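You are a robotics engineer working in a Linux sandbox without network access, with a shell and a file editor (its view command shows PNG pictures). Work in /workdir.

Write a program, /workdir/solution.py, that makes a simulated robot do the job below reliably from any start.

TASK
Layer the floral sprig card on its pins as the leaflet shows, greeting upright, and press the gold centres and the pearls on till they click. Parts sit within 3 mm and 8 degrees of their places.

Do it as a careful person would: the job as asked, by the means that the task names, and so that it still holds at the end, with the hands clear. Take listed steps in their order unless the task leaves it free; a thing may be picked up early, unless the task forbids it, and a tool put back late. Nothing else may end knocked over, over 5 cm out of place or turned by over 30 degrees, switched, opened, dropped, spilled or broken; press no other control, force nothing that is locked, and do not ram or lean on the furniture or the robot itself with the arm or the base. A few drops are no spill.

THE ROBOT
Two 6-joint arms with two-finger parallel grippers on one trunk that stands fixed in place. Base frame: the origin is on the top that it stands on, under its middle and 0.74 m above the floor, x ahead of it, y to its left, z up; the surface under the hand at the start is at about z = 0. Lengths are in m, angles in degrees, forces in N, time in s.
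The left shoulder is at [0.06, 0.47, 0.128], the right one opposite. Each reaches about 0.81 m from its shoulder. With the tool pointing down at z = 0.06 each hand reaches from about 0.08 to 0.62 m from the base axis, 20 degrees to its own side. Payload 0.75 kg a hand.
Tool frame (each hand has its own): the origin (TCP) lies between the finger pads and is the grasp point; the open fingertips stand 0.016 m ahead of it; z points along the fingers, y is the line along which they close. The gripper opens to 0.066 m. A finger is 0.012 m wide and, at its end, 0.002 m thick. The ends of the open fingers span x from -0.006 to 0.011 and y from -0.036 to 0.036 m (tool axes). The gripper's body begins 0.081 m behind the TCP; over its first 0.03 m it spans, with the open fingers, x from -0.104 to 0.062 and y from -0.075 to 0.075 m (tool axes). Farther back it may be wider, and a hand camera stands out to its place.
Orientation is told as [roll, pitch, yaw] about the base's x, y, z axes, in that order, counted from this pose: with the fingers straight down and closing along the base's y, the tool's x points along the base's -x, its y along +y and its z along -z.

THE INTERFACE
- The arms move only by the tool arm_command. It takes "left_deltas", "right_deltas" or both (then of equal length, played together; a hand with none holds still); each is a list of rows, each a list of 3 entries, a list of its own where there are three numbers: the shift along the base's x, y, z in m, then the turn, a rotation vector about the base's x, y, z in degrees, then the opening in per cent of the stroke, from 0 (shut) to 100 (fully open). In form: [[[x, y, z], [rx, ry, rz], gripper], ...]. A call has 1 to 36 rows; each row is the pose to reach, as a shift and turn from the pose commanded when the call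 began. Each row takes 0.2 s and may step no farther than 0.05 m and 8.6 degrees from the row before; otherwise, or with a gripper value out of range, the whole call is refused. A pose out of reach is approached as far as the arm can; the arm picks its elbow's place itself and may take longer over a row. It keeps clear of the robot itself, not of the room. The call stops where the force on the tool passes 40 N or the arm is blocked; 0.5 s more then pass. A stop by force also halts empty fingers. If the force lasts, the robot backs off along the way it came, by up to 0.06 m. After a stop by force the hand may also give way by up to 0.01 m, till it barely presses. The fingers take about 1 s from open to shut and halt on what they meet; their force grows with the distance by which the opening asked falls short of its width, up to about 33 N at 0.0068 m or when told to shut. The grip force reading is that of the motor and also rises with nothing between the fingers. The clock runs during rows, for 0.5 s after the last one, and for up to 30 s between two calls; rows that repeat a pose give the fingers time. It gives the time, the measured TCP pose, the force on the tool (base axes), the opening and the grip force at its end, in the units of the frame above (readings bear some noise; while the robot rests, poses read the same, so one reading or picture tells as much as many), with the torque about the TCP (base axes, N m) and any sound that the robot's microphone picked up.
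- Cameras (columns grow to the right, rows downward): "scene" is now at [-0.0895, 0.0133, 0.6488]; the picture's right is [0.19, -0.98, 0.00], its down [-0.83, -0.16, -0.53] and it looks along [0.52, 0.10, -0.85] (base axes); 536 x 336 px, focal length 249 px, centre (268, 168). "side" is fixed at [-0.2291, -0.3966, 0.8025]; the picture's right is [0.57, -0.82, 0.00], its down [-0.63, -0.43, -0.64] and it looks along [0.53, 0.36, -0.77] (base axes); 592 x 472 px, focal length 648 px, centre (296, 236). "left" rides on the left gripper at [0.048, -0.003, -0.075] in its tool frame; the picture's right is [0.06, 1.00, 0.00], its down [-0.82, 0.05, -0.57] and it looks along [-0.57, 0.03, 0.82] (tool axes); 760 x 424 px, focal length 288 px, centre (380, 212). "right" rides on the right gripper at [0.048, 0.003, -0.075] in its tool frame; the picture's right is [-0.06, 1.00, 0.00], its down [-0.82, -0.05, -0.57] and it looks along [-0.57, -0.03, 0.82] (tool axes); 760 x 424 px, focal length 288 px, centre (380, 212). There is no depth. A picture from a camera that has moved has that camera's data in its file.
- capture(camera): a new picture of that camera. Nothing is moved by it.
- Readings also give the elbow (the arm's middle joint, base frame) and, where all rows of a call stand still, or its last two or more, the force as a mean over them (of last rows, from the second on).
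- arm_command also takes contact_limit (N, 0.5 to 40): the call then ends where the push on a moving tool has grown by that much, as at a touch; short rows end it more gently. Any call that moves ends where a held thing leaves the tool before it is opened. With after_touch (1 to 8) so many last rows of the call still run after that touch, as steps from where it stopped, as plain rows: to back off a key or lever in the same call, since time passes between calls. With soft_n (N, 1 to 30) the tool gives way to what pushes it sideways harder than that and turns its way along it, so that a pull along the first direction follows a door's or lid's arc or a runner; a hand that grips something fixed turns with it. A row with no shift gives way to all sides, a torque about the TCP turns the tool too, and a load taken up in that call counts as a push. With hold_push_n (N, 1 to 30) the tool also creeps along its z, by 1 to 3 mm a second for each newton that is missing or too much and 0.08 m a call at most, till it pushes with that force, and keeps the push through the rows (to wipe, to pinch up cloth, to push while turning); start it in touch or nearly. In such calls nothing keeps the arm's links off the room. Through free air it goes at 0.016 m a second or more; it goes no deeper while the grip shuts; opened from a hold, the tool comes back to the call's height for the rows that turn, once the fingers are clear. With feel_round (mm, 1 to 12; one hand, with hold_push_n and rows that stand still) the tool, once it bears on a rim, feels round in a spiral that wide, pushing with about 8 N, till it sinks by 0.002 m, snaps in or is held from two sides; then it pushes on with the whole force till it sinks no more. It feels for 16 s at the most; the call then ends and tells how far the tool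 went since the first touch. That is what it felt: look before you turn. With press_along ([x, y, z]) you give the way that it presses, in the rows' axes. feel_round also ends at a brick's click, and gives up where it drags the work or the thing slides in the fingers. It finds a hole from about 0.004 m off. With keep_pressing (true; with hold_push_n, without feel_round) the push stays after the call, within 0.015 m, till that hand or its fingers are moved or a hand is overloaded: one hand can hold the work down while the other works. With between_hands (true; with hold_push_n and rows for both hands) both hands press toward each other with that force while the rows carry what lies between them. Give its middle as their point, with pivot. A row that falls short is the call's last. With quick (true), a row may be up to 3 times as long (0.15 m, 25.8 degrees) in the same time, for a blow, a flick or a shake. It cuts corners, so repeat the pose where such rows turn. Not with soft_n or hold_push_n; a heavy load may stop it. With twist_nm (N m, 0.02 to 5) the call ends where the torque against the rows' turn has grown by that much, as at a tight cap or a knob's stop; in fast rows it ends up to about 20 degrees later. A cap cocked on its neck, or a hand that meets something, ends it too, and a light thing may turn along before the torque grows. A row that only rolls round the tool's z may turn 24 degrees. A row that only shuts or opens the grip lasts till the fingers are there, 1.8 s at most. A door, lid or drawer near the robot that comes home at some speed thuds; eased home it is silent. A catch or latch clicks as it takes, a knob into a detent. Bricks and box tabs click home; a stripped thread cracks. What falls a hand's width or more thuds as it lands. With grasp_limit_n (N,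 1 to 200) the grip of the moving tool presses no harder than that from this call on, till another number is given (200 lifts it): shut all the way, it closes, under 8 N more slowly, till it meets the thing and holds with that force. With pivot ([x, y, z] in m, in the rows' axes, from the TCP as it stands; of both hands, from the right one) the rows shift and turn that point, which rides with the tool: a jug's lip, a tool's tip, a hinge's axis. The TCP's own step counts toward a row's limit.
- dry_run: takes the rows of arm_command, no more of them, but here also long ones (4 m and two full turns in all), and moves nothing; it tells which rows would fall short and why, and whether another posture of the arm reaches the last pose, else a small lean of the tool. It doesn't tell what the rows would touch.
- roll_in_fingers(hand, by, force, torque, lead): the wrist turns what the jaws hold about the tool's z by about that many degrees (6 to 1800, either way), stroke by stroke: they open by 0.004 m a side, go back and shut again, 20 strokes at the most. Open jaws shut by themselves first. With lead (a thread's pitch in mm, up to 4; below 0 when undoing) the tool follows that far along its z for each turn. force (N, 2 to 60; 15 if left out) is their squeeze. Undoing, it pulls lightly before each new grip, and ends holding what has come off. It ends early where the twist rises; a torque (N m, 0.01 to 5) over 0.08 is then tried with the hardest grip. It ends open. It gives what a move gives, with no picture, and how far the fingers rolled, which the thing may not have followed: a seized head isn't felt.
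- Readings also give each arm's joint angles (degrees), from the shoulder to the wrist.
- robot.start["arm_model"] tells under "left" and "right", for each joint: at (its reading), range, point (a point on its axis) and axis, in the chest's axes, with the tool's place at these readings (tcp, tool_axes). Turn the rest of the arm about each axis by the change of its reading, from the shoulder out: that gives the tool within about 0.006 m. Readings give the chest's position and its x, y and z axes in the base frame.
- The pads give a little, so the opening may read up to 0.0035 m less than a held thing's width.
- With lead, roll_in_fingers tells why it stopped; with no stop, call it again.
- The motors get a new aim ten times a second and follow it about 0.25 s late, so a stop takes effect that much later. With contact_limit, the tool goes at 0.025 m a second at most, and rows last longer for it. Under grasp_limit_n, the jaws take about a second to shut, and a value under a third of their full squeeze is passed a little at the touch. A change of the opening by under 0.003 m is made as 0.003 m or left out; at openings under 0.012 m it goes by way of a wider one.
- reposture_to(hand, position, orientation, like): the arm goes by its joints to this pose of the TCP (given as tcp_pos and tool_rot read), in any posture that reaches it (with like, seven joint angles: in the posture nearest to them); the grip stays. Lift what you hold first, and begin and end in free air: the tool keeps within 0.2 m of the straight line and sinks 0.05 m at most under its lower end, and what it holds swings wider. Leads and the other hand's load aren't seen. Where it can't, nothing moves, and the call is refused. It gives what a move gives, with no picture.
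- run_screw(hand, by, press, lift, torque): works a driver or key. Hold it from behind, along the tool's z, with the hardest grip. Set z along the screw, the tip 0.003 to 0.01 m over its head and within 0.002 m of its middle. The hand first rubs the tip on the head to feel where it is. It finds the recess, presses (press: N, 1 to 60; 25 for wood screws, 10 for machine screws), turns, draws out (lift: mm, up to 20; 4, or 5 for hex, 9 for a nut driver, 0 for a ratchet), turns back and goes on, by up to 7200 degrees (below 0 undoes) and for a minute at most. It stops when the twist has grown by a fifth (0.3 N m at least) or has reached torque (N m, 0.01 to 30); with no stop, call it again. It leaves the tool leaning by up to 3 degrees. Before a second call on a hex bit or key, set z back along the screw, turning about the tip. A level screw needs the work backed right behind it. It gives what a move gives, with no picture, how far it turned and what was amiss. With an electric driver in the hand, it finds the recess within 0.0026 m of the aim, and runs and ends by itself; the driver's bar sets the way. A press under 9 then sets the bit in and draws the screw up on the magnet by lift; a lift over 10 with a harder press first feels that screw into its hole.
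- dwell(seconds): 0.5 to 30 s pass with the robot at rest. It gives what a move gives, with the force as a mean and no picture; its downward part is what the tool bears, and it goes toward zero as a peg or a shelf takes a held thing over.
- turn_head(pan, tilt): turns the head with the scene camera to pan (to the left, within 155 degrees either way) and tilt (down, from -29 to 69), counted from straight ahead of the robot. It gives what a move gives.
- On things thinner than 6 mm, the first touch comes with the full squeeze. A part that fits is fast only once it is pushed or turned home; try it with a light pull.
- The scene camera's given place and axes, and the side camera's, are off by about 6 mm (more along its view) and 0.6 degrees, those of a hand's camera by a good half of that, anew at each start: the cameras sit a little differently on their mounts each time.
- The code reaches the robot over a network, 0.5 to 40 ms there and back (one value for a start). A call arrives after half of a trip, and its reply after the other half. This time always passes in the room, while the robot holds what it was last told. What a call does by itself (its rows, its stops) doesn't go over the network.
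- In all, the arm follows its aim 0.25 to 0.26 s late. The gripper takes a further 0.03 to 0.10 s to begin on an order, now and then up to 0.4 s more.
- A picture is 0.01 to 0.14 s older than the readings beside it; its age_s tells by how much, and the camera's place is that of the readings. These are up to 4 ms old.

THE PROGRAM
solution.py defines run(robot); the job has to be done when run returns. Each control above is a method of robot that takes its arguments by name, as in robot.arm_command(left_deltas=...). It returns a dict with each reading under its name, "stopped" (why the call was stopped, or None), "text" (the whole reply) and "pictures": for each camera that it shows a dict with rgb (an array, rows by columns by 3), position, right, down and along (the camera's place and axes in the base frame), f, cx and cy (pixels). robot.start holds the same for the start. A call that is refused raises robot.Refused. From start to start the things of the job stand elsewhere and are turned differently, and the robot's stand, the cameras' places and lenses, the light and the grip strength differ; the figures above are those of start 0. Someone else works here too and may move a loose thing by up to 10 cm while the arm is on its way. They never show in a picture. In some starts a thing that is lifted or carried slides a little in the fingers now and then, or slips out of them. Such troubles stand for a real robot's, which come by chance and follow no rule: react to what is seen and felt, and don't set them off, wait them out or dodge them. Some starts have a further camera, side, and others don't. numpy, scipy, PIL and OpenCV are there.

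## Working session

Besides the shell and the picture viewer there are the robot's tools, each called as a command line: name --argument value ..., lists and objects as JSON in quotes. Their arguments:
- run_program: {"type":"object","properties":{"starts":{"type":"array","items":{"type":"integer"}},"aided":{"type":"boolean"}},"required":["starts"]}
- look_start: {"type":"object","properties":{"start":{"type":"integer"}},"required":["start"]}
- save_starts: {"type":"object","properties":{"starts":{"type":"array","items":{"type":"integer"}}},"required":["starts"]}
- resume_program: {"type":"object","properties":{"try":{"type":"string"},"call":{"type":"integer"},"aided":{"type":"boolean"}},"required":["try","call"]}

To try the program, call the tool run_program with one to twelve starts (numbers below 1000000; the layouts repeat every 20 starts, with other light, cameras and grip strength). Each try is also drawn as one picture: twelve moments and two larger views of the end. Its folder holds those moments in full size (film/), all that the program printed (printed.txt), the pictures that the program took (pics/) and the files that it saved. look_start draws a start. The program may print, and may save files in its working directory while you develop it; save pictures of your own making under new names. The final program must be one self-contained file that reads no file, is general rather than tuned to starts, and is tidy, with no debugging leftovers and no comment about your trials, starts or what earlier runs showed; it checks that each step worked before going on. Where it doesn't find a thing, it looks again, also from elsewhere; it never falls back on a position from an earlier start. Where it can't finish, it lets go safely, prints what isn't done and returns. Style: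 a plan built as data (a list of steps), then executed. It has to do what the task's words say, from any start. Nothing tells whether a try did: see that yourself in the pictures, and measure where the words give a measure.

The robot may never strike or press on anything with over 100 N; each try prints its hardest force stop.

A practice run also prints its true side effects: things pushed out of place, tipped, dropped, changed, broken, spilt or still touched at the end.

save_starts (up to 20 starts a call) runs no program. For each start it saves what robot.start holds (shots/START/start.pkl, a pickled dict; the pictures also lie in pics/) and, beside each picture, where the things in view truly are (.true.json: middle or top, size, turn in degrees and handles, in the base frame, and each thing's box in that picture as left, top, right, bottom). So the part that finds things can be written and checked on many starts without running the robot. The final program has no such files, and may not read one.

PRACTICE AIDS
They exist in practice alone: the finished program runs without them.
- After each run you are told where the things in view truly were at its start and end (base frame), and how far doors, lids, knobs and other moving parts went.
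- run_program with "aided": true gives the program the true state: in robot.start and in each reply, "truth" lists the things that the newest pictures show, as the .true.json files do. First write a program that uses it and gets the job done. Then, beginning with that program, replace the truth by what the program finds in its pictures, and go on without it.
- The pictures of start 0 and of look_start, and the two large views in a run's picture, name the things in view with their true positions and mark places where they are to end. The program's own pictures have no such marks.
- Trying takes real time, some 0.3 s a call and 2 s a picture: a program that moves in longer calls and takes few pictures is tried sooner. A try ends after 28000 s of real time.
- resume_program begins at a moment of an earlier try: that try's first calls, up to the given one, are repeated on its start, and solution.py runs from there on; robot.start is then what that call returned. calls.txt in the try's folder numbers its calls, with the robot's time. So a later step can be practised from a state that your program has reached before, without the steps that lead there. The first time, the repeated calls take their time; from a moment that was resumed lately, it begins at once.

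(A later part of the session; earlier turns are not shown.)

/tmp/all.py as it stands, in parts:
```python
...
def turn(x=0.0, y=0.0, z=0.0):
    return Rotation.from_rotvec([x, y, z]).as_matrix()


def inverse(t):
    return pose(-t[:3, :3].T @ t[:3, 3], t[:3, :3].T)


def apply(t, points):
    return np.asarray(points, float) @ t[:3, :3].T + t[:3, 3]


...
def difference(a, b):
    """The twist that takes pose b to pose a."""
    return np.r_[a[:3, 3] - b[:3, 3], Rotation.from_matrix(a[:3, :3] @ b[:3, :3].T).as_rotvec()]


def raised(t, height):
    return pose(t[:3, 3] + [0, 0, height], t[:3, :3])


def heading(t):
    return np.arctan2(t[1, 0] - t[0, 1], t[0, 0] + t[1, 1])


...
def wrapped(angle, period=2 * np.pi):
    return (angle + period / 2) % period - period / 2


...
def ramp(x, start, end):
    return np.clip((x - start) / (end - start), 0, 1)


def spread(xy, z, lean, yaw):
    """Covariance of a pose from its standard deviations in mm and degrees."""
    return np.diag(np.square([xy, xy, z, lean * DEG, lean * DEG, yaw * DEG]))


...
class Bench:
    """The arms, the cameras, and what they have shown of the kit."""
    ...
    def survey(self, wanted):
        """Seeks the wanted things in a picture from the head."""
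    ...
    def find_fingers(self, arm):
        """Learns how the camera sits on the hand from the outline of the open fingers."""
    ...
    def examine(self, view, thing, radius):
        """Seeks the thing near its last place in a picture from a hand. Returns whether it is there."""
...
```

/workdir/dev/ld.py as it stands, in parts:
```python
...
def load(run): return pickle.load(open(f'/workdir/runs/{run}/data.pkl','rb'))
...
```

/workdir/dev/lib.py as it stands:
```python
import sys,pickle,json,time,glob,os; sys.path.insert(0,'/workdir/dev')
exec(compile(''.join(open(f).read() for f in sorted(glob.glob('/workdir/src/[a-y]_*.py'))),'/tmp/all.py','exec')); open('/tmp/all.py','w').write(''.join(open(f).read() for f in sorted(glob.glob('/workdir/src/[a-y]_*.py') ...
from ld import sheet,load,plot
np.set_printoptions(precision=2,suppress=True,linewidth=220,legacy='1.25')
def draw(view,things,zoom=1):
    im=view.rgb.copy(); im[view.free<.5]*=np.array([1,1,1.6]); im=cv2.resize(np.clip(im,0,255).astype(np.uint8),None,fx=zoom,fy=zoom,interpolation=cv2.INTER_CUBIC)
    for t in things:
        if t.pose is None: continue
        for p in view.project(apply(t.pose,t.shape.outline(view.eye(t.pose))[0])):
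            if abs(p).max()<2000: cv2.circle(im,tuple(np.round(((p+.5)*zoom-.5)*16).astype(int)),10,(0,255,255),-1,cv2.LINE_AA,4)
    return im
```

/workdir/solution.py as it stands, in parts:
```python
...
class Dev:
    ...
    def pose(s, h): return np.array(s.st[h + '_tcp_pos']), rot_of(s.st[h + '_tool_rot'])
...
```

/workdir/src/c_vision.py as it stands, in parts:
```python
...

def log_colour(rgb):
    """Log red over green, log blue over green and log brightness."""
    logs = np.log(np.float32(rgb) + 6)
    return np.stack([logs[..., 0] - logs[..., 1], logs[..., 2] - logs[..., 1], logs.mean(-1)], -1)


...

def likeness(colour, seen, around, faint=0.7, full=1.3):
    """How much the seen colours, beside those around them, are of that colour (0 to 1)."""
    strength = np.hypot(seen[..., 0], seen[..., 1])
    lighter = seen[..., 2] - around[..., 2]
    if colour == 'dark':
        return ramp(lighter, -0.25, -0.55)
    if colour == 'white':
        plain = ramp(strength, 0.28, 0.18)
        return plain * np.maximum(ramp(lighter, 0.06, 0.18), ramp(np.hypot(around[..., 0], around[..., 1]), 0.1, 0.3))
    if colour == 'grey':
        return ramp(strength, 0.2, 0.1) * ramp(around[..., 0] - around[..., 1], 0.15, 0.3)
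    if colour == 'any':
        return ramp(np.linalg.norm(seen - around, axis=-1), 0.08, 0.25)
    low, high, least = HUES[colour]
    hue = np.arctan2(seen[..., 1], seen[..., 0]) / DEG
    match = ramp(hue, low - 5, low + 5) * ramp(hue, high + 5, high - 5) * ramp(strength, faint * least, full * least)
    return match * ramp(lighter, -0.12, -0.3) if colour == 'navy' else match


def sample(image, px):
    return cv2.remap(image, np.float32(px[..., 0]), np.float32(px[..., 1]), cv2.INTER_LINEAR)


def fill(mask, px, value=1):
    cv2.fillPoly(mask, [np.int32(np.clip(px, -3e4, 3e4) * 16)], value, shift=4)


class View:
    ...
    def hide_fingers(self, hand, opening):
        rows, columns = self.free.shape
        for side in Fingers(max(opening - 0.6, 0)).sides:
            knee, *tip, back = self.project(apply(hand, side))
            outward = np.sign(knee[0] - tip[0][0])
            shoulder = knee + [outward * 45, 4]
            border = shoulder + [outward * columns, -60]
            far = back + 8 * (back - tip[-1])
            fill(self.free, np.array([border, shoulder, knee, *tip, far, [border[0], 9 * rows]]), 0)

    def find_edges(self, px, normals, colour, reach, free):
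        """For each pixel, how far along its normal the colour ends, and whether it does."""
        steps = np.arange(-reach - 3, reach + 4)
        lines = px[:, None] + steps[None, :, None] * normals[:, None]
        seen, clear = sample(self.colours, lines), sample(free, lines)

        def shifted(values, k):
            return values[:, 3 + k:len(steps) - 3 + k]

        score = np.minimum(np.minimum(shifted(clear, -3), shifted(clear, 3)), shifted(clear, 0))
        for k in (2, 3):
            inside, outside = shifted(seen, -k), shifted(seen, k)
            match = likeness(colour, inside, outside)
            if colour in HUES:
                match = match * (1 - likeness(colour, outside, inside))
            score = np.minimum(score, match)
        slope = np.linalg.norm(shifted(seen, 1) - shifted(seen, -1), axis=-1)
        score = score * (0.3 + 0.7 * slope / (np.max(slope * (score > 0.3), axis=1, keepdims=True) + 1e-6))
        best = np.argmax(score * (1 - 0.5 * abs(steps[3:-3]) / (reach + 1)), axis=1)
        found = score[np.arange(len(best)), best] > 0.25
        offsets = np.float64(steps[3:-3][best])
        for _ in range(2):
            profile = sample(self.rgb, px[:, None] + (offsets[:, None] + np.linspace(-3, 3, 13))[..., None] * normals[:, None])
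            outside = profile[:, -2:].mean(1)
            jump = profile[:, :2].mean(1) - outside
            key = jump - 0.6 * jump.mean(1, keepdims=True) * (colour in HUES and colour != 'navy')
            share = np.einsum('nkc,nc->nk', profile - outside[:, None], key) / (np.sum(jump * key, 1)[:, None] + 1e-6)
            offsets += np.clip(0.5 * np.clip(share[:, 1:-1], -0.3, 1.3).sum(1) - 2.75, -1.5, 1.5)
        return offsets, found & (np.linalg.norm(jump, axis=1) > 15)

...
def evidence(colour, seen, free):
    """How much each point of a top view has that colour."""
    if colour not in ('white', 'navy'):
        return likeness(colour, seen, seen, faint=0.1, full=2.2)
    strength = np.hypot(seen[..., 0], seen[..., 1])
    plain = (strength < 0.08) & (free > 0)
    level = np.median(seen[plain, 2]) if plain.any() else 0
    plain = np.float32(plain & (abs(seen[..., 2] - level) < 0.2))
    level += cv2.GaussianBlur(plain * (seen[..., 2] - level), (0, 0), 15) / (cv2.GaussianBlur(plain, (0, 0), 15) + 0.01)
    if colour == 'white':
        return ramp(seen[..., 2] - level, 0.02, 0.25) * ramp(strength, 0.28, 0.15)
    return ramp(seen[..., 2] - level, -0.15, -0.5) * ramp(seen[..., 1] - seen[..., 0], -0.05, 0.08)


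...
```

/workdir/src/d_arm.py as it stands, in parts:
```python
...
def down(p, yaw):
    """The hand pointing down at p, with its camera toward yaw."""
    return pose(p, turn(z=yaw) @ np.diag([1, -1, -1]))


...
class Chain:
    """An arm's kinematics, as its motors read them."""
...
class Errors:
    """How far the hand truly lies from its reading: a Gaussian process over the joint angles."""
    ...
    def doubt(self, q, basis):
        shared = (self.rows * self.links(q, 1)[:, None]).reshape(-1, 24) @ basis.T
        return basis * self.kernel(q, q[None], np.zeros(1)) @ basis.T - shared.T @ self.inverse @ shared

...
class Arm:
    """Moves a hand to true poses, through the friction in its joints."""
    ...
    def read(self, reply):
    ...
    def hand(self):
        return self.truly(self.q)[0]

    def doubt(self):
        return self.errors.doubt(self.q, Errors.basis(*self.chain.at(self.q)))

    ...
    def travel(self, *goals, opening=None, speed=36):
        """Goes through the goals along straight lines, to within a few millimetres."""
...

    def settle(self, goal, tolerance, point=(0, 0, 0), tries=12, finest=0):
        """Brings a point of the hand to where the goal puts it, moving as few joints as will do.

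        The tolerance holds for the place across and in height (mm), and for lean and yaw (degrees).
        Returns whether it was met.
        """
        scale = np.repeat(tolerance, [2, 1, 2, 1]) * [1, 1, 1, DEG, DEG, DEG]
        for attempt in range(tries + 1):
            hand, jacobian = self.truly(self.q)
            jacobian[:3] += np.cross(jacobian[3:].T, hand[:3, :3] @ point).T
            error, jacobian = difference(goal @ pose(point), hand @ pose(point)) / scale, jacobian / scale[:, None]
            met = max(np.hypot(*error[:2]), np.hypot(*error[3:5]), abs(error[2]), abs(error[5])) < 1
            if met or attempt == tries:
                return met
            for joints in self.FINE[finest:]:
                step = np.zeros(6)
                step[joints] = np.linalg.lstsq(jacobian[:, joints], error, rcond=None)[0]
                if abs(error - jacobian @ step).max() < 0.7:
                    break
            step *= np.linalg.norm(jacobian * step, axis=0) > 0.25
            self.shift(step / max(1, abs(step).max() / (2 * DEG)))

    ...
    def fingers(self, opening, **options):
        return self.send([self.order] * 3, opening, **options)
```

View /workdir/v/a.png

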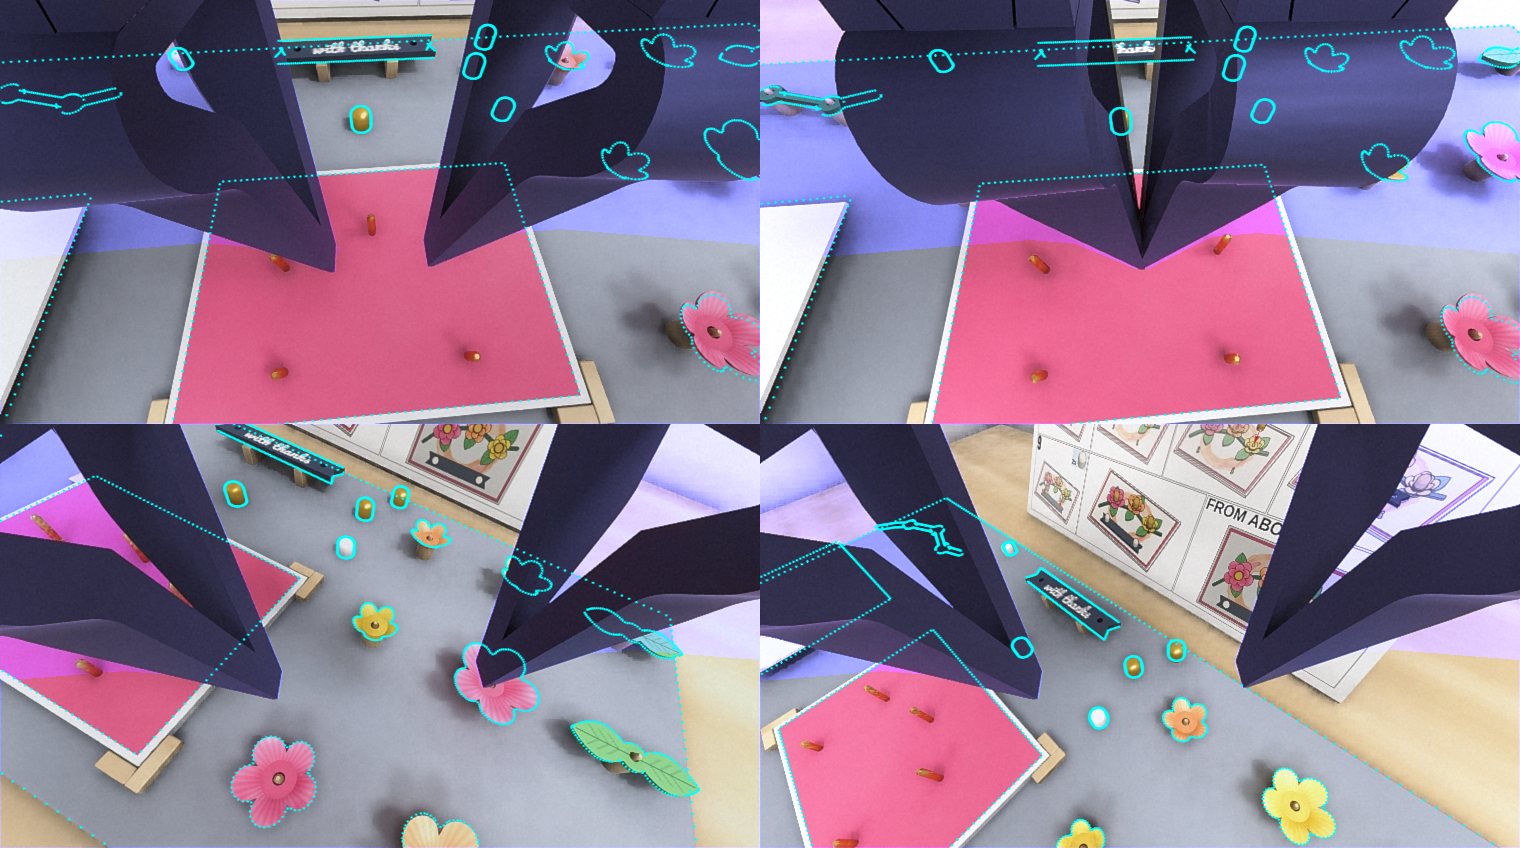

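```bash
cd /workdir/src && python3 - <<'E'
s=open('c_vision.py').read()
a=s.index("def likeness("); b=s.index("def sample(")
s=s[:a]+'''def hue_match(colour, seen, slack=0):
    low, high = HUES[colour][:2]
    hue = np.arctan2(seen[..., 1], seen[..., 0]) / DEG
    return ramp(hue + slack, low - 5, low + 5) * ramp(hue - slack, high + 5, high - 5)


def rim_match(colour, inside, outside):
    """How much two colours look like the two sides of the rim of a thing of that colour (0 to 1)."""
    strength, lighter = np.hypot(inside[..., 0], inside[..., 1]), inside[..., 2] - outside[..., 2]
    beside = np.hypot(outside[..., 0], outside[..., 1])
    if colour == 'any':
        return ramp(np.linalg.norm(inside - outside, axis=-1), 0.08, 0.25)
    if colour == 'dark':
        return ramp(lighter, -0.25, -0.55)
    if colour == 'navy':
        return ramp(lighter, -0.12, -0.3) * ramp(inside[..., 1] - inside[..., 0], 0, 0.08)
    if colour == 'white':
        return ramp(strength, 0.28, 0.18) * np.maximum(ramp(lighter, 0.06, 0.18), ramp(beside, 0.1, 0.3))
    if colour == 'grey':
        return ramp(strength, 0.2, 0.1) * ramp(outside[..., 0] - outside[..., 1], 0.12, 0.25)
    kept = np.sum(inside[..., :2] * outside[..., :2], axis=-1) / (strength ** 2 + 1e-6)
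    return hue_match(colour, inside, 8) * ramp(strength, 0.12, 0.25) * ramp(kept, 0.8, 0.55)


'''+s[b:]
a=s.index("HUES = "); b=s.index("def log_colour")
s=s[:a]+'''# Lowest and highest hue in degrees, and full strength, of the log colours.
HUES = {'pink': (-8, 40, 0.7), 'orange': (-60, -35, 0.95), 'yellow': (-95, -66, 1.15), 'gold': (-95, -52, 1.15),
        'green': (-155, -108, 0.6)}


'''+s[b:]
s=s.replace("""            inside, outside = shifted(seen, -k), shifted(seen, k)
            match = likeness(colour, inside, outside)
            if colour in HUES:
                match = match * (1 - likeness(colour, outside, inside))
            score = np.minimum(score, match)
""","""            score = np.minimum(score, rim_match(colour, shifted(seen, -k), shifted(seen, k)))
""").replace("(colour in HUES and colour != 'navy')","(colour in HUES)")
s=s.replace("""    if colour not in ('white', 'navy'):
        return likeness(colour, seen, seen, faint=0.1, full=2.2)
    strength = np.hypot(seen[..., 0], seen[..., 1])
""","""    strength = np.hypot(seen[..., 0], seen[..., 1])
    if colour in HUES:
        return hue_match(colour, seen) * ramp(strength, 0.04, HUES[colour][2])
""")
s=s.replace("""            outward = np.sign(knee[0] - tip[0][0])
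            shoulder = knee + [outward * 45, 4]
            border = shoulder + [outward * columns, -60]
            far = back + 8 * (back - tip[-1])
            fill(self.free, np.array([border, shoulder, knee, *tip, far, [border[0], 9 * rows]]), 0)
""","""            outward = np.sign(knee[0] - tip[0][0])
            knee = knee + 0.6 * (knee - tip[0])
            border = knee + [outward * columns, -40]
            far = back + 8 * (back - tip[-1])
            fill(self.free, np.array([border, knee, *tip, far, [border[0], 9 * rows]]), 0)
""")
open('c_vision.py','w').write(s)
s=open('d_arm.py').read()
s=s.replace("point=(0, 0, 0), tries=12, finest=0):","point=(0, 0, 0), tries=12, finest=0, stride=np.inf):").replace("""            for joints in self.FINE""","""            error[2] = np.clip(error[2], -stride / scale[2], stride / scale[2])
            for joints in self.FINE""").replace("        Returns whether it was met.","        No step changes the height by more than the stride. Returns whether the tolerance was met.")
open('d_arm.py','w').write(s)
E
python3 /workdir/dev/t_off.py | sed -n '12,80p' | cut -c1-150 | awk 'NR%3==0'
cat > /workdir/dev/harness.py <<'E'

# ---- dev harness
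import pickle, time, os, copy
np.set_printoptions(precision=2, suppress=True, linewidth=220, legacy='1.25')
VERBOSE = True
class Rec:
    def __init__(s, robot): s.r = robot; s.start = robot.start; s.Refused = robot.Refused; s.n = 0; s.npic = 0; s.looks = []; s.truth = None; s.moves = []
    def __getattr__(s, k):
        if k.startswith('__'): raise AttributeError(k)
        f = getattr(s.r, k)
        def g(**kw):
            out = f(**kw); s.n += 1
            if k == 'capture': s.pic = out['pictures'][kw['camera']]; s.truth = out.get('truth'); s.npic += 1
            else:
                s.last = out
                extra = [l for l in out['text'].split('\n') if not l.startswith(('left_', 'right_', 'chest', 'head', 'clock', 'right joints', 'left joints'))]
                if extra: print('   call', s.n, extra)
            return out
        return g
_look = Bench.look
def look(b, arm, *a, **k):
    r = b.robot
    st = dict(side=arm.side, hand=arm.hand, doubt=arm.doubt(), mount=arm.mount, grey=arm.grey, opening=arm.opening, held=arm.held and arm.held.name, grip=arm.grip, grip_doubt=arm.grip_doubt,
              things={n: (t.pose, t.doubt, t.placed) for n, t in b.things.items()}, rough=[t.name for t in b.rough], q=arm.q, args=[getattr(x, 'name', x) for x in a], other={s: (o.hand, o.held and o.held.name, o.grip, o.opening) for s, o in b.arms.items()})
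    v = _look(b, arm, *a, **k)
    st.update(call=r.n, pic={**r.pic, 'rgb': cv2.imencode('.png', r.pic['rgb'])[1]}, truth=r.truth, after=arm.hand, grip_after=arm.grip, things_after={n: t.pose for n, t in b.things.items()}); r.looks.append(st)
    e = difference(arm.hand, st['hand'])
    if VERBOSE: print(f'  look {len(r.looks)-1} call {r.n} {arm.side[0]} at', arm.hand[:3, 3].round(), 'innov', e[:3], 'hits', sum(m.hits for m in v.matches.values()), '/', sum(m.shown for m in v.matches.values()),
        *(('grip', arm.grip[:3, 3], Rotation.from_matrix((arm.hand @ arm.grip)[:3, :3]).as_euler('xyz', degrees=True).round(1), v.matches[arm.held].hits, v.matches[arm.held].shown) if arm.held else ()))
    return v
Bench.look = look
_send = Arm.send
def send(a, orders, *x, **k):
    q0 = a.q; o0 = a.order; out = _send(a, orders, *x, **k)
    a.robot.moves.append((a.robot.n, a.side, len(orders), q0, o0, a.q, a.order, a.bias, a.hand, a.force, a.opening)); return out
Arm.send = send
_settle = Arm.settle
def settle(a, goal, tol, *x, **k):
    n = len(a.robot.moves); pt = np.array(k.get('point', x[0] if x else (0, 0, 0)), float); e0 = apply(goal, pt) - apply(a.hand, pt); ok = _settle(a, goal, tol, *x, **k)
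    E = np.array([e0] + [apply(goal, pt) - apply(m[8], pt) for m in a.robot.moves[n:]])
    if VERBOSE: print('  settle', ok, 'xy', np.hypot(E[:, 0], E[:, 1]).round(1), 'z', E[:, 2].round(1), 'rot', (difference(goal, a.hand)[3:] / DEG).round(1), 'F', a.force.round())
    return ok
Arm.settle = settle
def checkpoint(b, name):
    r = b.robot; b.robot = None
    for a in b.arms.values(): a.robot = None
    open(f'ck_{name}.pkl', 'wb').write(pickle.dumps(dump(b))); b.robot = r
    for a in b.arms.values(): a.robot = r
    print('CHECKPOINT', name, 'call', r.n)
def dump(b):
    return dict(bench={k: v for k, v in vars(b).items() if k not in ('things', 'card', 'mat', 'rough', 'arms', 'robot') and isinstance(v, (np.ndarray, int, float, str))}, things={n: {k: v for k, v in vars(t).items() if k != 'shape'} for n, t in b.things.items()}, rough=[t.name for t in b.rough],
        arms={s: {**{k: v for k, v in vars(a).items() if k not in ('robot', 'chain', 'errors', 'held')}, 'held': a.held and a.held.name, 'errors': vars(a.errors), 'chain': vars(a.chain)} for s, a in b.arms.items()})
def restore(r, path):
    d = pickle.load(open(path, 'rb')); b = Bench.__new__(Bench); vars(b).update(d['bench']); b.robot = r; b.things = kit(); b.card, b.mat = b.things['card'], b.things['mat']
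    for n, t in d['things'].items():
        if n in b.things: vars(b.things[n]).update({k: t[k] for k in ('pose', 'doubt', 'placed')})
    b.rough = {b.things[n] for n in d['rough']}; b.arms = {}
    for s, x in d['arms'].items():
        a = b.arms[s] = Arm.__new__(Arm); vars(a).update(x); a.robot = r; a.held = x['held'] and b.things[x['held']]
        a.errors = Errors(); vars(a.errors).update(x['errors']); a.chain = Chain.__new__(Chain); vars(a.chain).update(x['chain'])
    return b
def run(robot):
    r = Rec(robot); t0 = time.time()
    try: main(r)
    except Exception:
        import traceback; print(traceback.format_exc()[-1500:])
    finally:
        pickle.dump((r.looks, r.moves), open('data.pkl', 'wb')); print('calls', r.n, 'pics', r.npic, 'real', round(time.time() - t0))
E
cat > /workdir/dev/build.sh <<'E'
#!/bin/bash
# build.sh [main file]: dev build with the harness; with no argument, the final program
cd /workdir
if [ -n "$1" ]; then cat src/[a-z]_*.py dev/harness.py dev/$1 > solution.py; else cat src/[a-z]_*.py > solution.py; fi
python3 -m py_compile solution.py
E
chmod +x /workdir/dev/build.sh
cat > /workdir/dev/m1.py <<'E'
def main(r):
    print(os.getcwd(), os.path.exists('/workdir/runs'))
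    b = Bench(r); b.survey(list(b.things.values())[2:]); a = b.arms['right']
    for arm in b.arms.values(): print(b.find_fingers(arm), arm.mount[:3, 3])
    for p, yaw in (((20, -10, 90), -70), ((60, 0, 60), 0), ((170, 40, 70), -20)):
        a.travel(down(p, yaw * DEG)); b.look(a)
    checkpoint(b, 'cal')
    for name, pin, ang, hy, width, gz, seat in (('leaves 1', 'pink', 108, -72, 13.8, -1, 14.3), ('large orange', 'orange', 18, 0, 38, 5, 14.3), ('small orange', 'orange', 54, 0, 28, 5, 18.3), ('large yellow', 'yellow', 36, -18, 34, 5, 14.3)):
        t = b.things[name]; print(name)
        rel = (hy - ang) * DEG
        def grasp(): return down(t.pose[:3, 3] + [0, 0, gz], -40 * DEG + wrapped(heading(t.pose) + rel + 40 * DEG, t.shape.period))
        a.travel(raised(a.hand, 10), raised(grasp(), 35), opening=60); v = b.look(a); print(b.examine(v, t, 25), t.pose[:3, 3], heading(t.pose) / DEG)
        a.travel(raised(grasp(), 12), opening=width + 12); a.settle(raised(grasp(), 10), (1.5, 2, 1.5, 1.5)); b.look(a)
        a.settle(grasp(), (0.4, 0.6, 1.5, 1.5), stride=4); b.look(a); a.settle(grasp(), (0.4, 0.6, 1.5, 1.5))
        h = a.hand; out = a.fingers(0, grasp_limit_n=6); a.fingers(0); print('width', a.opening, r.last['right_finger_force'], difference(a.hand, h)[:3])
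        a.held, a.grip, a.grip_doubt = t, inverse(a.hand) @ t.pose, spread(1, 1, 3, 3); b.look(a)
        a.settle(raised(a.hand, 8), (0.5, 1, 2, 2), stride=2); a.travel(raised(a.hand, 20)); b.look(a)
        def goal(z):
            target = pose((*PINS[pin][:2], z), turn(z=ang * DEG))
            target = max((target @ pose(rot=turn(z=k * t.shape.period)) @ inverse(a.grip) for k in range(5)), key=lambda g: g[:3, 0] @ [np.cos(hy * DEG), np.sin(hy * DEG), 0])
            return target
        a.travel(raised(goal(50), 5), goal(48)); b.look(a)
        a.settle(goal(37.5), (0.4, 0.7, 1.5, 1.5), point=a.grip[:3, 3], stride=4); b.look(a)
        a.settle(goal(37.5), (0.3, 0.7, 1.5, 1.5), point=a.grip[:3, 3])
        a.settle(goal(31), (0.5, 0.8, 2, 2), point=a.grip[:3, 3], stride=1.6); b.look(a)
        a.settle(goal(seat + 3), (0.6, 1, 2, 2), point=a.grip[:3, 3], stride=3); b.look(a)
        t.pose = raised(a.hand @ a.grip, 0); t.pose[2, 3] = seat; t.doubt = spread(1, 1.5, 3, 4); a.held = None
        a.fingers(a.opening + 8); a.settle(raised(a.hand, 5), (1.5, 1.5, 2, 2), stride=3); a.travel(raised(a.hand, 30), ); a.fingers(66); v = b.look(a)
        print('placed', t.pose[:3, 3], Rotation.from_matrix(t.pose[:3, :3]).as_euler('xyz', degrees=True), v.matches.get(t))
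E
/workdir/dev/build.sh m1.py
```

```text
59 r innov [0.95 1.54 0.25] [-0.13  0.19  0.22] sd [2.63 2.56 2.44] 0.53 hits 497 528 0.1 8
62 r innov [-0.36  0.1   0.18] [-0.04  0.1   0.06] sd [1.66 1.68 1.86] 0.34 hits 610 652 0.1 8
65 r innov [0.21 0.04 0.2 ] [-0.12 -0.1  -0.01] sd [1.54 2.02 2.16] 0.4 hits 738 828 0.1 8
68 r innov [ 0.14  0.1  -0.21] [-0.11  0.08  0.01] sd [1.95 2.63 2.89] 0.5 hits 270 326 0.07 7
71 r innov [0.1  0.47 0.23] [-0.04  0.04  0.01] sd [1.39 1.64 2.07] 0.34 hits 415 457 0.08 7
74 r innov [-0.36 -0.38 -0.12] [-0.04  0.02 -0.01] sd [1.07 1.35 1.59] 0.24 hits 257 263 0.05 7
77 r innov [-0.04  0.    0.47] [-0.03  0.16 -0.07] sd [1.23 1.16 1.43] 0.3 hits 822 878 0.09 7
80 r innov [ 0.02 -0.01  0.03] [-0.15 -0.13 -0.09] sd [0.96 1.02 1.15] 0.21 hits 620 669 0.08 6
83 l innov [-5.97  3.34  2.94] [ 0.89 -0.01 -0.26] sd [5.33 5.74 6.79] 1.23 hits 559 696 0.15 6
86 l innov [ 0.34 -2.45  0.37] [-0.04 -0.45 -0.14] sd [2.6  3.13 2.94] 0.62 hits 292 297 0.06 4
89 l innov [-0.01 -0.07 -0.15] [-0.22  0.47 -0.21] sd [2.66 3.99 4.56] 0.74 hits 824 942 0.16 3
92 l innov [-0.28 -0.31  0.1 ] [-0.04  0.1   0.09] sd [1.46 1.51 1.77] 0.34 hits 560 641 0.08 3
95 l innov [ 0.57 -0.48  0.22] [-0.04  0.04  0.1 ] sd [1.02 1.27 1.45] 0.24 hits 541 610 0.09 3
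98 l innov [-0.25  0.26 -0.68] [0.02 0.02 0.11] sd [1.16 1.02 1.21] 0.25 hits 375 439 0.06 3
card [-0.  0. 14.] -0.0 False
banner [ -0.1  158.01  23.  ] -0.1 False
large yellow [216.25 134.96  21.  ] -0.2 False
small yellow [145.06  46.99  21.  ] -0.1 False
leaves 3 [296.03 135.19  21.  ] -0.7 False
centre 2 [ 87.37 147.32   9.  ] -2.9 False
pearl 2 [ 95.69 102.28   9.  ] -2.9 False
```

```bash
cd /workdir && ls -la . src dev && wc -l src/* && cat src/a_head.py src/b_shapes.py
```

```text
.:
total 92
drwxr-xr-x 10 agent agent  4096 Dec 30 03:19 .
drwxr-xr-x 22 root  root   4096 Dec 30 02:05 ..
drwxr-xr-x  2 agent agent  4096 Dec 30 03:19 __pycache__
drwxr-xr-x  2 agent agent  4096 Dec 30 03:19 dev
-rw-r--r--  1 agent agent   538 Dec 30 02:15 mont.py
drwxr-xr-x  2 agent agent  4096 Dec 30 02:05 pics
drwxr-xr-x  6 agent agent  4096 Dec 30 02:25 runs
drwxr-xr-x 22 agent agent  4096 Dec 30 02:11 shots
-rw-r--r--  1 agent agent 47741 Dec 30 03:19 solution.py
drwxr-xr-x  2 agent agent  4096 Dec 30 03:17 src
drwxr-xr-x  3 agent agent  4096 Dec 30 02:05 start0
drwxr-xr-x  2 agent agent  4096 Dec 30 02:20 v

dev:
total 184
drwxr-xr-x  2 agent agent  4096 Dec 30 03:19 .
drwxr-xr-x 10 agent agent  4096 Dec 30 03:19 ..
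-rw-r--r--  1 agent agent   570 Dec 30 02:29 an1.py
-rw-r--r--  1 agent agent   771 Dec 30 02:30 an2.py
-rw-r--r--  1 agent agent   631 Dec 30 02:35 an3.py
-rw-r--r--  1 agent agent  1858 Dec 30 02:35 an4.py
-rw-r--r--  1 agent agent   657 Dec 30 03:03 an5.py
-rw-r--r--  1 agent agent  1000 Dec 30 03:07 an6.py
-rw-r--r--  1 agent agent 14533 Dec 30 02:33 ba.pkl
-rw-r--r--  1 agent agent  6785 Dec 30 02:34 ba.py
-rw-r--r--  1 agent agent 52533 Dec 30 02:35 ba2.pkl
-rw-r--r--  1 agent agent  1862 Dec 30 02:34 ba2.py
-rw-r--r--  1 agent agent  2059 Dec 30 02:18 base0.py
-rwxr-xr-x  1 agent agent   265 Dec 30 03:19 build.sh
-rw-r--r--  1 agent agent  2105 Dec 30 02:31 col.py
-rw-r--r--  1 agent agent  2797 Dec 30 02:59 fing.py
-rw-r--r--  1 agent agent  4690 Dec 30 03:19 harness.py
-rw-r--r--  1 agent agent  1462 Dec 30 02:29 kin.py
-rw-r--r--  1 agent agent  1800 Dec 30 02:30 ld.py
-rw-r--r--  1 agent agent   879 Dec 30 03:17 lib.py
-rw-r--r--  1 agent agent  2642 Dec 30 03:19 m1.py
-rw-r--r--  1 agent agent   936 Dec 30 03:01 pins.py
-rw-r--r--  1 agent agent  1474 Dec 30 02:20 rect.py
-rw-r--r--  1 agent agent  2098 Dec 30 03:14 t2.py
-rw-r--r--  1 agent agent   824 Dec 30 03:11 t_mask.py
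-rw-r--r--  1 agent agent  1236 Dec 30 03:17 t_off.py
-rw-r--r--  1 agent agent  2092 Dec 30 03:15 t_scene.py
-rw-r--r--  1 agent agent  4201 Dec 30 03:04 vis0.py

src:
total 56
drwxr-xr-x  2 agent agent  4096 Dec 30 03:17 .
drwxr-xr-x 10 agent agent  4096 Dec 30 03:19 ..
-rw-r--r--  1 agent agent  2633 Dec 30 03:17 a_head.py
-rw-r--r--  1 agent agent  6122 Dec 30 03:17 b_shapes.py
-rw-r--r--  1 agent agent 12358 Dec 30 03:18 c_vision.py
-rw-r--r--  1 agent agent 12253 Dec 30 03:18 d_arm.py
-rw-r--r--  1 agent agent  7043 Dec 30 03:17 e_bench.py
   96 src/a_head.py
  141 src/b_shapes.py
  239 src/c_vision.py
  232 src/d_arm.py
  135 src/e_bench.py
  843 total
"""Layers the floral sprig card on its pins and presses the centres and pearls on.

Lengths are in mm and angles in radians. Poses are 4 x 4 matrices in the card's
frame: x to the card's right, y to its top, z up from the table. A hand's pose is
that of the point between its fingertips, with the tool's axes.
"""
from dataclasses import dataclass, replace

import cv2
import numpy as np
from scipy.spatial.transform import Rotation

DEG = np.pi / 180


class Trouble(Exception):
    """A step did not work out."""


# ---------------------------------------------------------------- geometry

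def pose(p=(0, 0, 0), rot=np.eye(3)):
    out = np.eye(4)
    out[:3, :3], out[:3, 3] = rot, p
    return out


def turn(x=0.0, y=0.0, z=0.0):
    return Rotation.from_rotvec([x, y, z]).as_matrix()


def inverse(t):
    return pose(-t[:3, :3].T @ t[:3, 3], t[:3, :3].T)


def apply(t, points):
    return np.asarray(points, float) @ t[:3, :3].T + t[:3, 3]


def nudged(t, twist):
    """The pose shifted by twist[:3] and turned about its origin by twist[3:]."""
    return pose(t[:3, 3] + twist[:3], turn(*twist[3:]) @ t[:3, :3])


def difference(a, b):
    """The twist that takes pose b to pose a."""
    return np.r_[a[:3, 3] - b[:3, 3], Rotation.from_matrix(a[:3, :3] @ b[:3, :3].T).as_rotvec()]


def raised(t, height):
    return pose(t[:3, 3] + [0, 0, height], t[:3, :3])


def heading(t):
    return np.arctan2(t[1, 0] - t[0, 1], t[0, 0] + t[1, 1])


def tilt(t):
    return np.arccos(np.clip(t[2, 2], -1, 1))


def wrapped(angle, period=2 * np.pi):
    return (angle + period / 2) % period - period / 2


def unit(v):
    return v / (np.linalg.norm(v, axis=-1, keepdims=True) + 1e-12)


def ramp(x, start, end):
    return np.clip((x - start) / (end - start), 0, 1)


def spread(xy, z, lean, yaw):
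    """Covariance of a pose from its standard deviations in mm and degrees."""
    return np.diag(np.square([xy, xy, z, lean * DEG, lean * DEG, yaw * DEG]))


def circle(radius, angles):
    return radius * np.c_[np.cos(angles), np.sin(angles)]


def at_height(points, z):
    return np.c_[points, np.broadcast_to(z, len(points))]


def along_edges(corners, spacing, closed=True):
    """Points along a polygon's edges, and the edges' directions there."""
    ends = np.roll(corners, -1, axis=0)
    points, ways = [], []
    for a, b in list(zip(corners, ends))[:None if closed else -1]:
        count = max(1, round(np.linalg.norm(b - a) / spacing))
        points.append(a + (np.arange(count)[:, None] + 0.5) / count * (b - a))
        ways.append(np.tile(unit(b - a), (count, 1)))
    return np.vstack(points), np.vstack(ways)


# ---------------------------------------------------------------- the kit's shapes

MAT_TOP = 9.0
CARD_TOP = 14.0
PINS = {'pink': (-43, 5, 35.5), 'orange': (2, 21, 35.5), 'yellow': (46, 8, 35.5),
        'left': (-41, -42, 27.5), 'right': (41, -42, 27.5)}


class Flat:
    """A cut-out, given by its upper rim (anticlockwise) and the height of its edge."""

    def __init__(self, rim, edge, symmetry, spacing=1.5, printed=0):
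        self.printed = printed      # radius within which print hides its own colour
        self.rim, self.edge, self.period = rim, edge, 2 * np.pi / symmetry
        self.top = rim[:, 2].max()
        self.points, self.ways = along_edges(rim, spacing)

    def outline(self, eye):
        """Points of the outline as seen from the eye, and its direction there."""
        outward = np.cross(self.ways, [0, 0, 1])
        facing = np.sum((eye - self.points) * outward, axis=1) > 0
        return self.points - facing[:, None] * [0, 0, self.edge], self.ways

    def cover(self, eye):
        return self.outline(eye)[0]


class Round:
    """A convex turned body, given by (radius, height) pairs."""
    period, printed = 0.1, 0

    def __init__(self, profile):
        angles = np.arange(48) * np.pi / 24
        self.points = np.vstack([at_height(circle(r, angles), z) for r, z in profile])
        self.top = self.points[:, 2].max()

    def cover(self, eye):
        sight = unit(-eye)
        across = unit(np.cross(sight, [0.01, 1, 0]))
        rays = self.points - eye
        flat = rays @ np.c_[across, np.cross(across, sight)] / (rays @ sight)[:, None]
        return self.points[cv2.convexHull(np.float32(flat * 1e3), returnPoints=False)[:, 0]]

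    def outline(self, eye):
        return along_edges(self.cover(eye), 0.8)


def rectangle(half_x, half_y, z, edge, spacing=3.5):
    corners = np.array([[-1, -1], [1, -1], [1, 1], [-1, 1]]) * [half_x, half_y]
    return Flat(at_height(corners, z), edge, 2, spacing)


def stem_shape(half_width=2.68, ring=7.14):
    """The stem, about its middle hole."""
    spine = np.array([(-72.8, -23.9), (-59.8, -8), *(PINS[c][:2] for c in ('pink', 'orange', 'yellow')), (71.8, 15.8)])
    spine -= PINS['orange'][:2]
    rim = []
    for line in (spine, spine[::-1]):
        ways = np.unwrap(np.arctan2(*np.diff(line, axis=0).T[::-1]))
        for joint, before, after in zip(line[1:-1], ways, ways[1:]):
            if abs(joint[0]) < 50:
                neck = np.arcsin(half_width / ring)
                rim.append(joint + circle(ring, np.linspace(before - np.pi + neck, after - neck, 13)))
            else:
                rim.append(joint + circle(half_width, [(before + after - np.pi) / 2]))
        rim.append(line[-1] + circle(half_width, ways[-1] + np.linspace(-np.pi / 2, np.pi / 2, 5)))
    return Flat(at_height(np.vstack(rim), 3.1), 3.0, 1)


def leaf_shape():
    quarter = np.array([(32.5, 0), (30, 2.88), (27, 5.4), (24, 7.27), (21, 8.62), (18, 9.32), (15, 9.22), (12, 8.37),
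                        (9, 7.04), (7, 5.27), (4.9, 4.9), (3.45, 5.98), (1.8, 6.67), (0, 6.91)])
    half = np.vstack([quarter, quarter[-2:0:-1] * [-1, 1]])
    return Flat(at_height(np.vstack([half, -half]), 3.4), 2.4, 2)


def blossom_shape(radius, height, cup):
    angles = np.array([-33, -29, -24, -18, -12, -6, 0, 6, 12, 18, 24, 29, 33]) * DEG
    radii = radius * np.interp(abs(angles) / DEG, [0, 6, 12, 18, 24, 29, 33], [1, .985, .97, .923, .873, .795, .713])
    petal = at_height(circle(radii[:, None], angles), height - cup * (radius - radii * np.cos(angles)))
    return Flat(np.vstack([petal @ turn(z=k * 72 * DEG).T for k in range(5)]), 0, 5)


def banner_shape(length=55.85, width=9.03, notch=4.7):
    half = np.array([(length, -width), (length - notch, 0), (length, width)])
    return Flat(at_height(np.vstack([half, -half]), 5.0), 5.0, 2, printed=29)


def cap_shape(radius, height, dome):
    arc = np.linspace(0, np.pi / 2, 8)
    return Round([(radius, 0), *np.c_[radius * np.cos(arc), height - dome * (1 - np.sin(arc))]])


class Fingers:
    """The edges of both fingers that the hand's own camera sees."""
    SIDE = np.array([(10.1, 15.9, -28), (4.85, 2.14, 0), (4.85, 0, 0), (-4.85, 0, 0), (-16.1, 3.2, -30)])
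    top = 0

    def __init__(self, opening):
        self.sides = [(self.SIDE + [0, opening / 2, 0]) * [1, sign, 1] for sign in (1, -1)]

    def outline(self, eye):
        lines = [along_edges(side[k:k + 2][::sign], 1.0, closed=False)
                 for side, sign in zip(self.sides, (1, -1)) for k in (0, 2, 3)]
        return np.vstack([p[1:-1] for p, _ in lines]), np.vstack([w[1:-1] for _, w in lines])

    def cover(self, eye):
        return self.sides[0]


@dataclass(eq=False)
class Thing:
    name: str
    colour: str
    shape: object
    rest: float                 # height of its underside where it is laid out
    pose: np.ndarray = None     # None while its place is unknown
    doubt: np.ndarray = None    # covariance of the pose
    placed: bool = False


def kit():
    things = [
        Thing('card', 'pink', rectangle(85.35, 60.4, 0.3, 0), CARD_TOP),
        Thing('mat', 'grey', rectangle(339.4, 139.5, MAT_TOP, MAT_TOP, 6), 0),
        Thing('panel', 'white', rectangle(82.29, 57.26, 2, 2), 23),
        Thing('banner', 'navy', banner_shape(), 23),
        Thing('large pink', 'pink', blossom_shape(23.3, 9.8, 0.25), 21),
        Thing('large orange', 'orange', blossom_shape(20.2, 9.8, 0.33), 21),
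        Thing('large yellow', 'yellow', blossom_shape(17.74, 9.7, 0.40), 21),
        Thing('small pink', 'pink', blossom_shape(16.77, 8.9, 0.37), 21),
        Thing('small orange', 'orange', blossom_shape(14.55, 8.8, 0.54), 21),
        Thing('small yellow', 'yellow', blossom_shape(12.75, 8.8, 0.68), 21),
        *(Thing(f'leaves {k}', 'green', leaf_shape(), 21) for k in (1, 2, 3)),
        Thing('stem', 'green', stem_shape(), 21),
        *(Thing(f'centre {k}', 'gold', cap_shape(6.5, 14, 4.5), MAT_TOP) for k in (1, 2, 3)),
        *(Thing(f'pearl {k}', 'white', cap_shape(6, 12, 4.2), MAT_TOP) for k in (1, 2)),
    ]
    return {thing.name: thing for thing in things}
```

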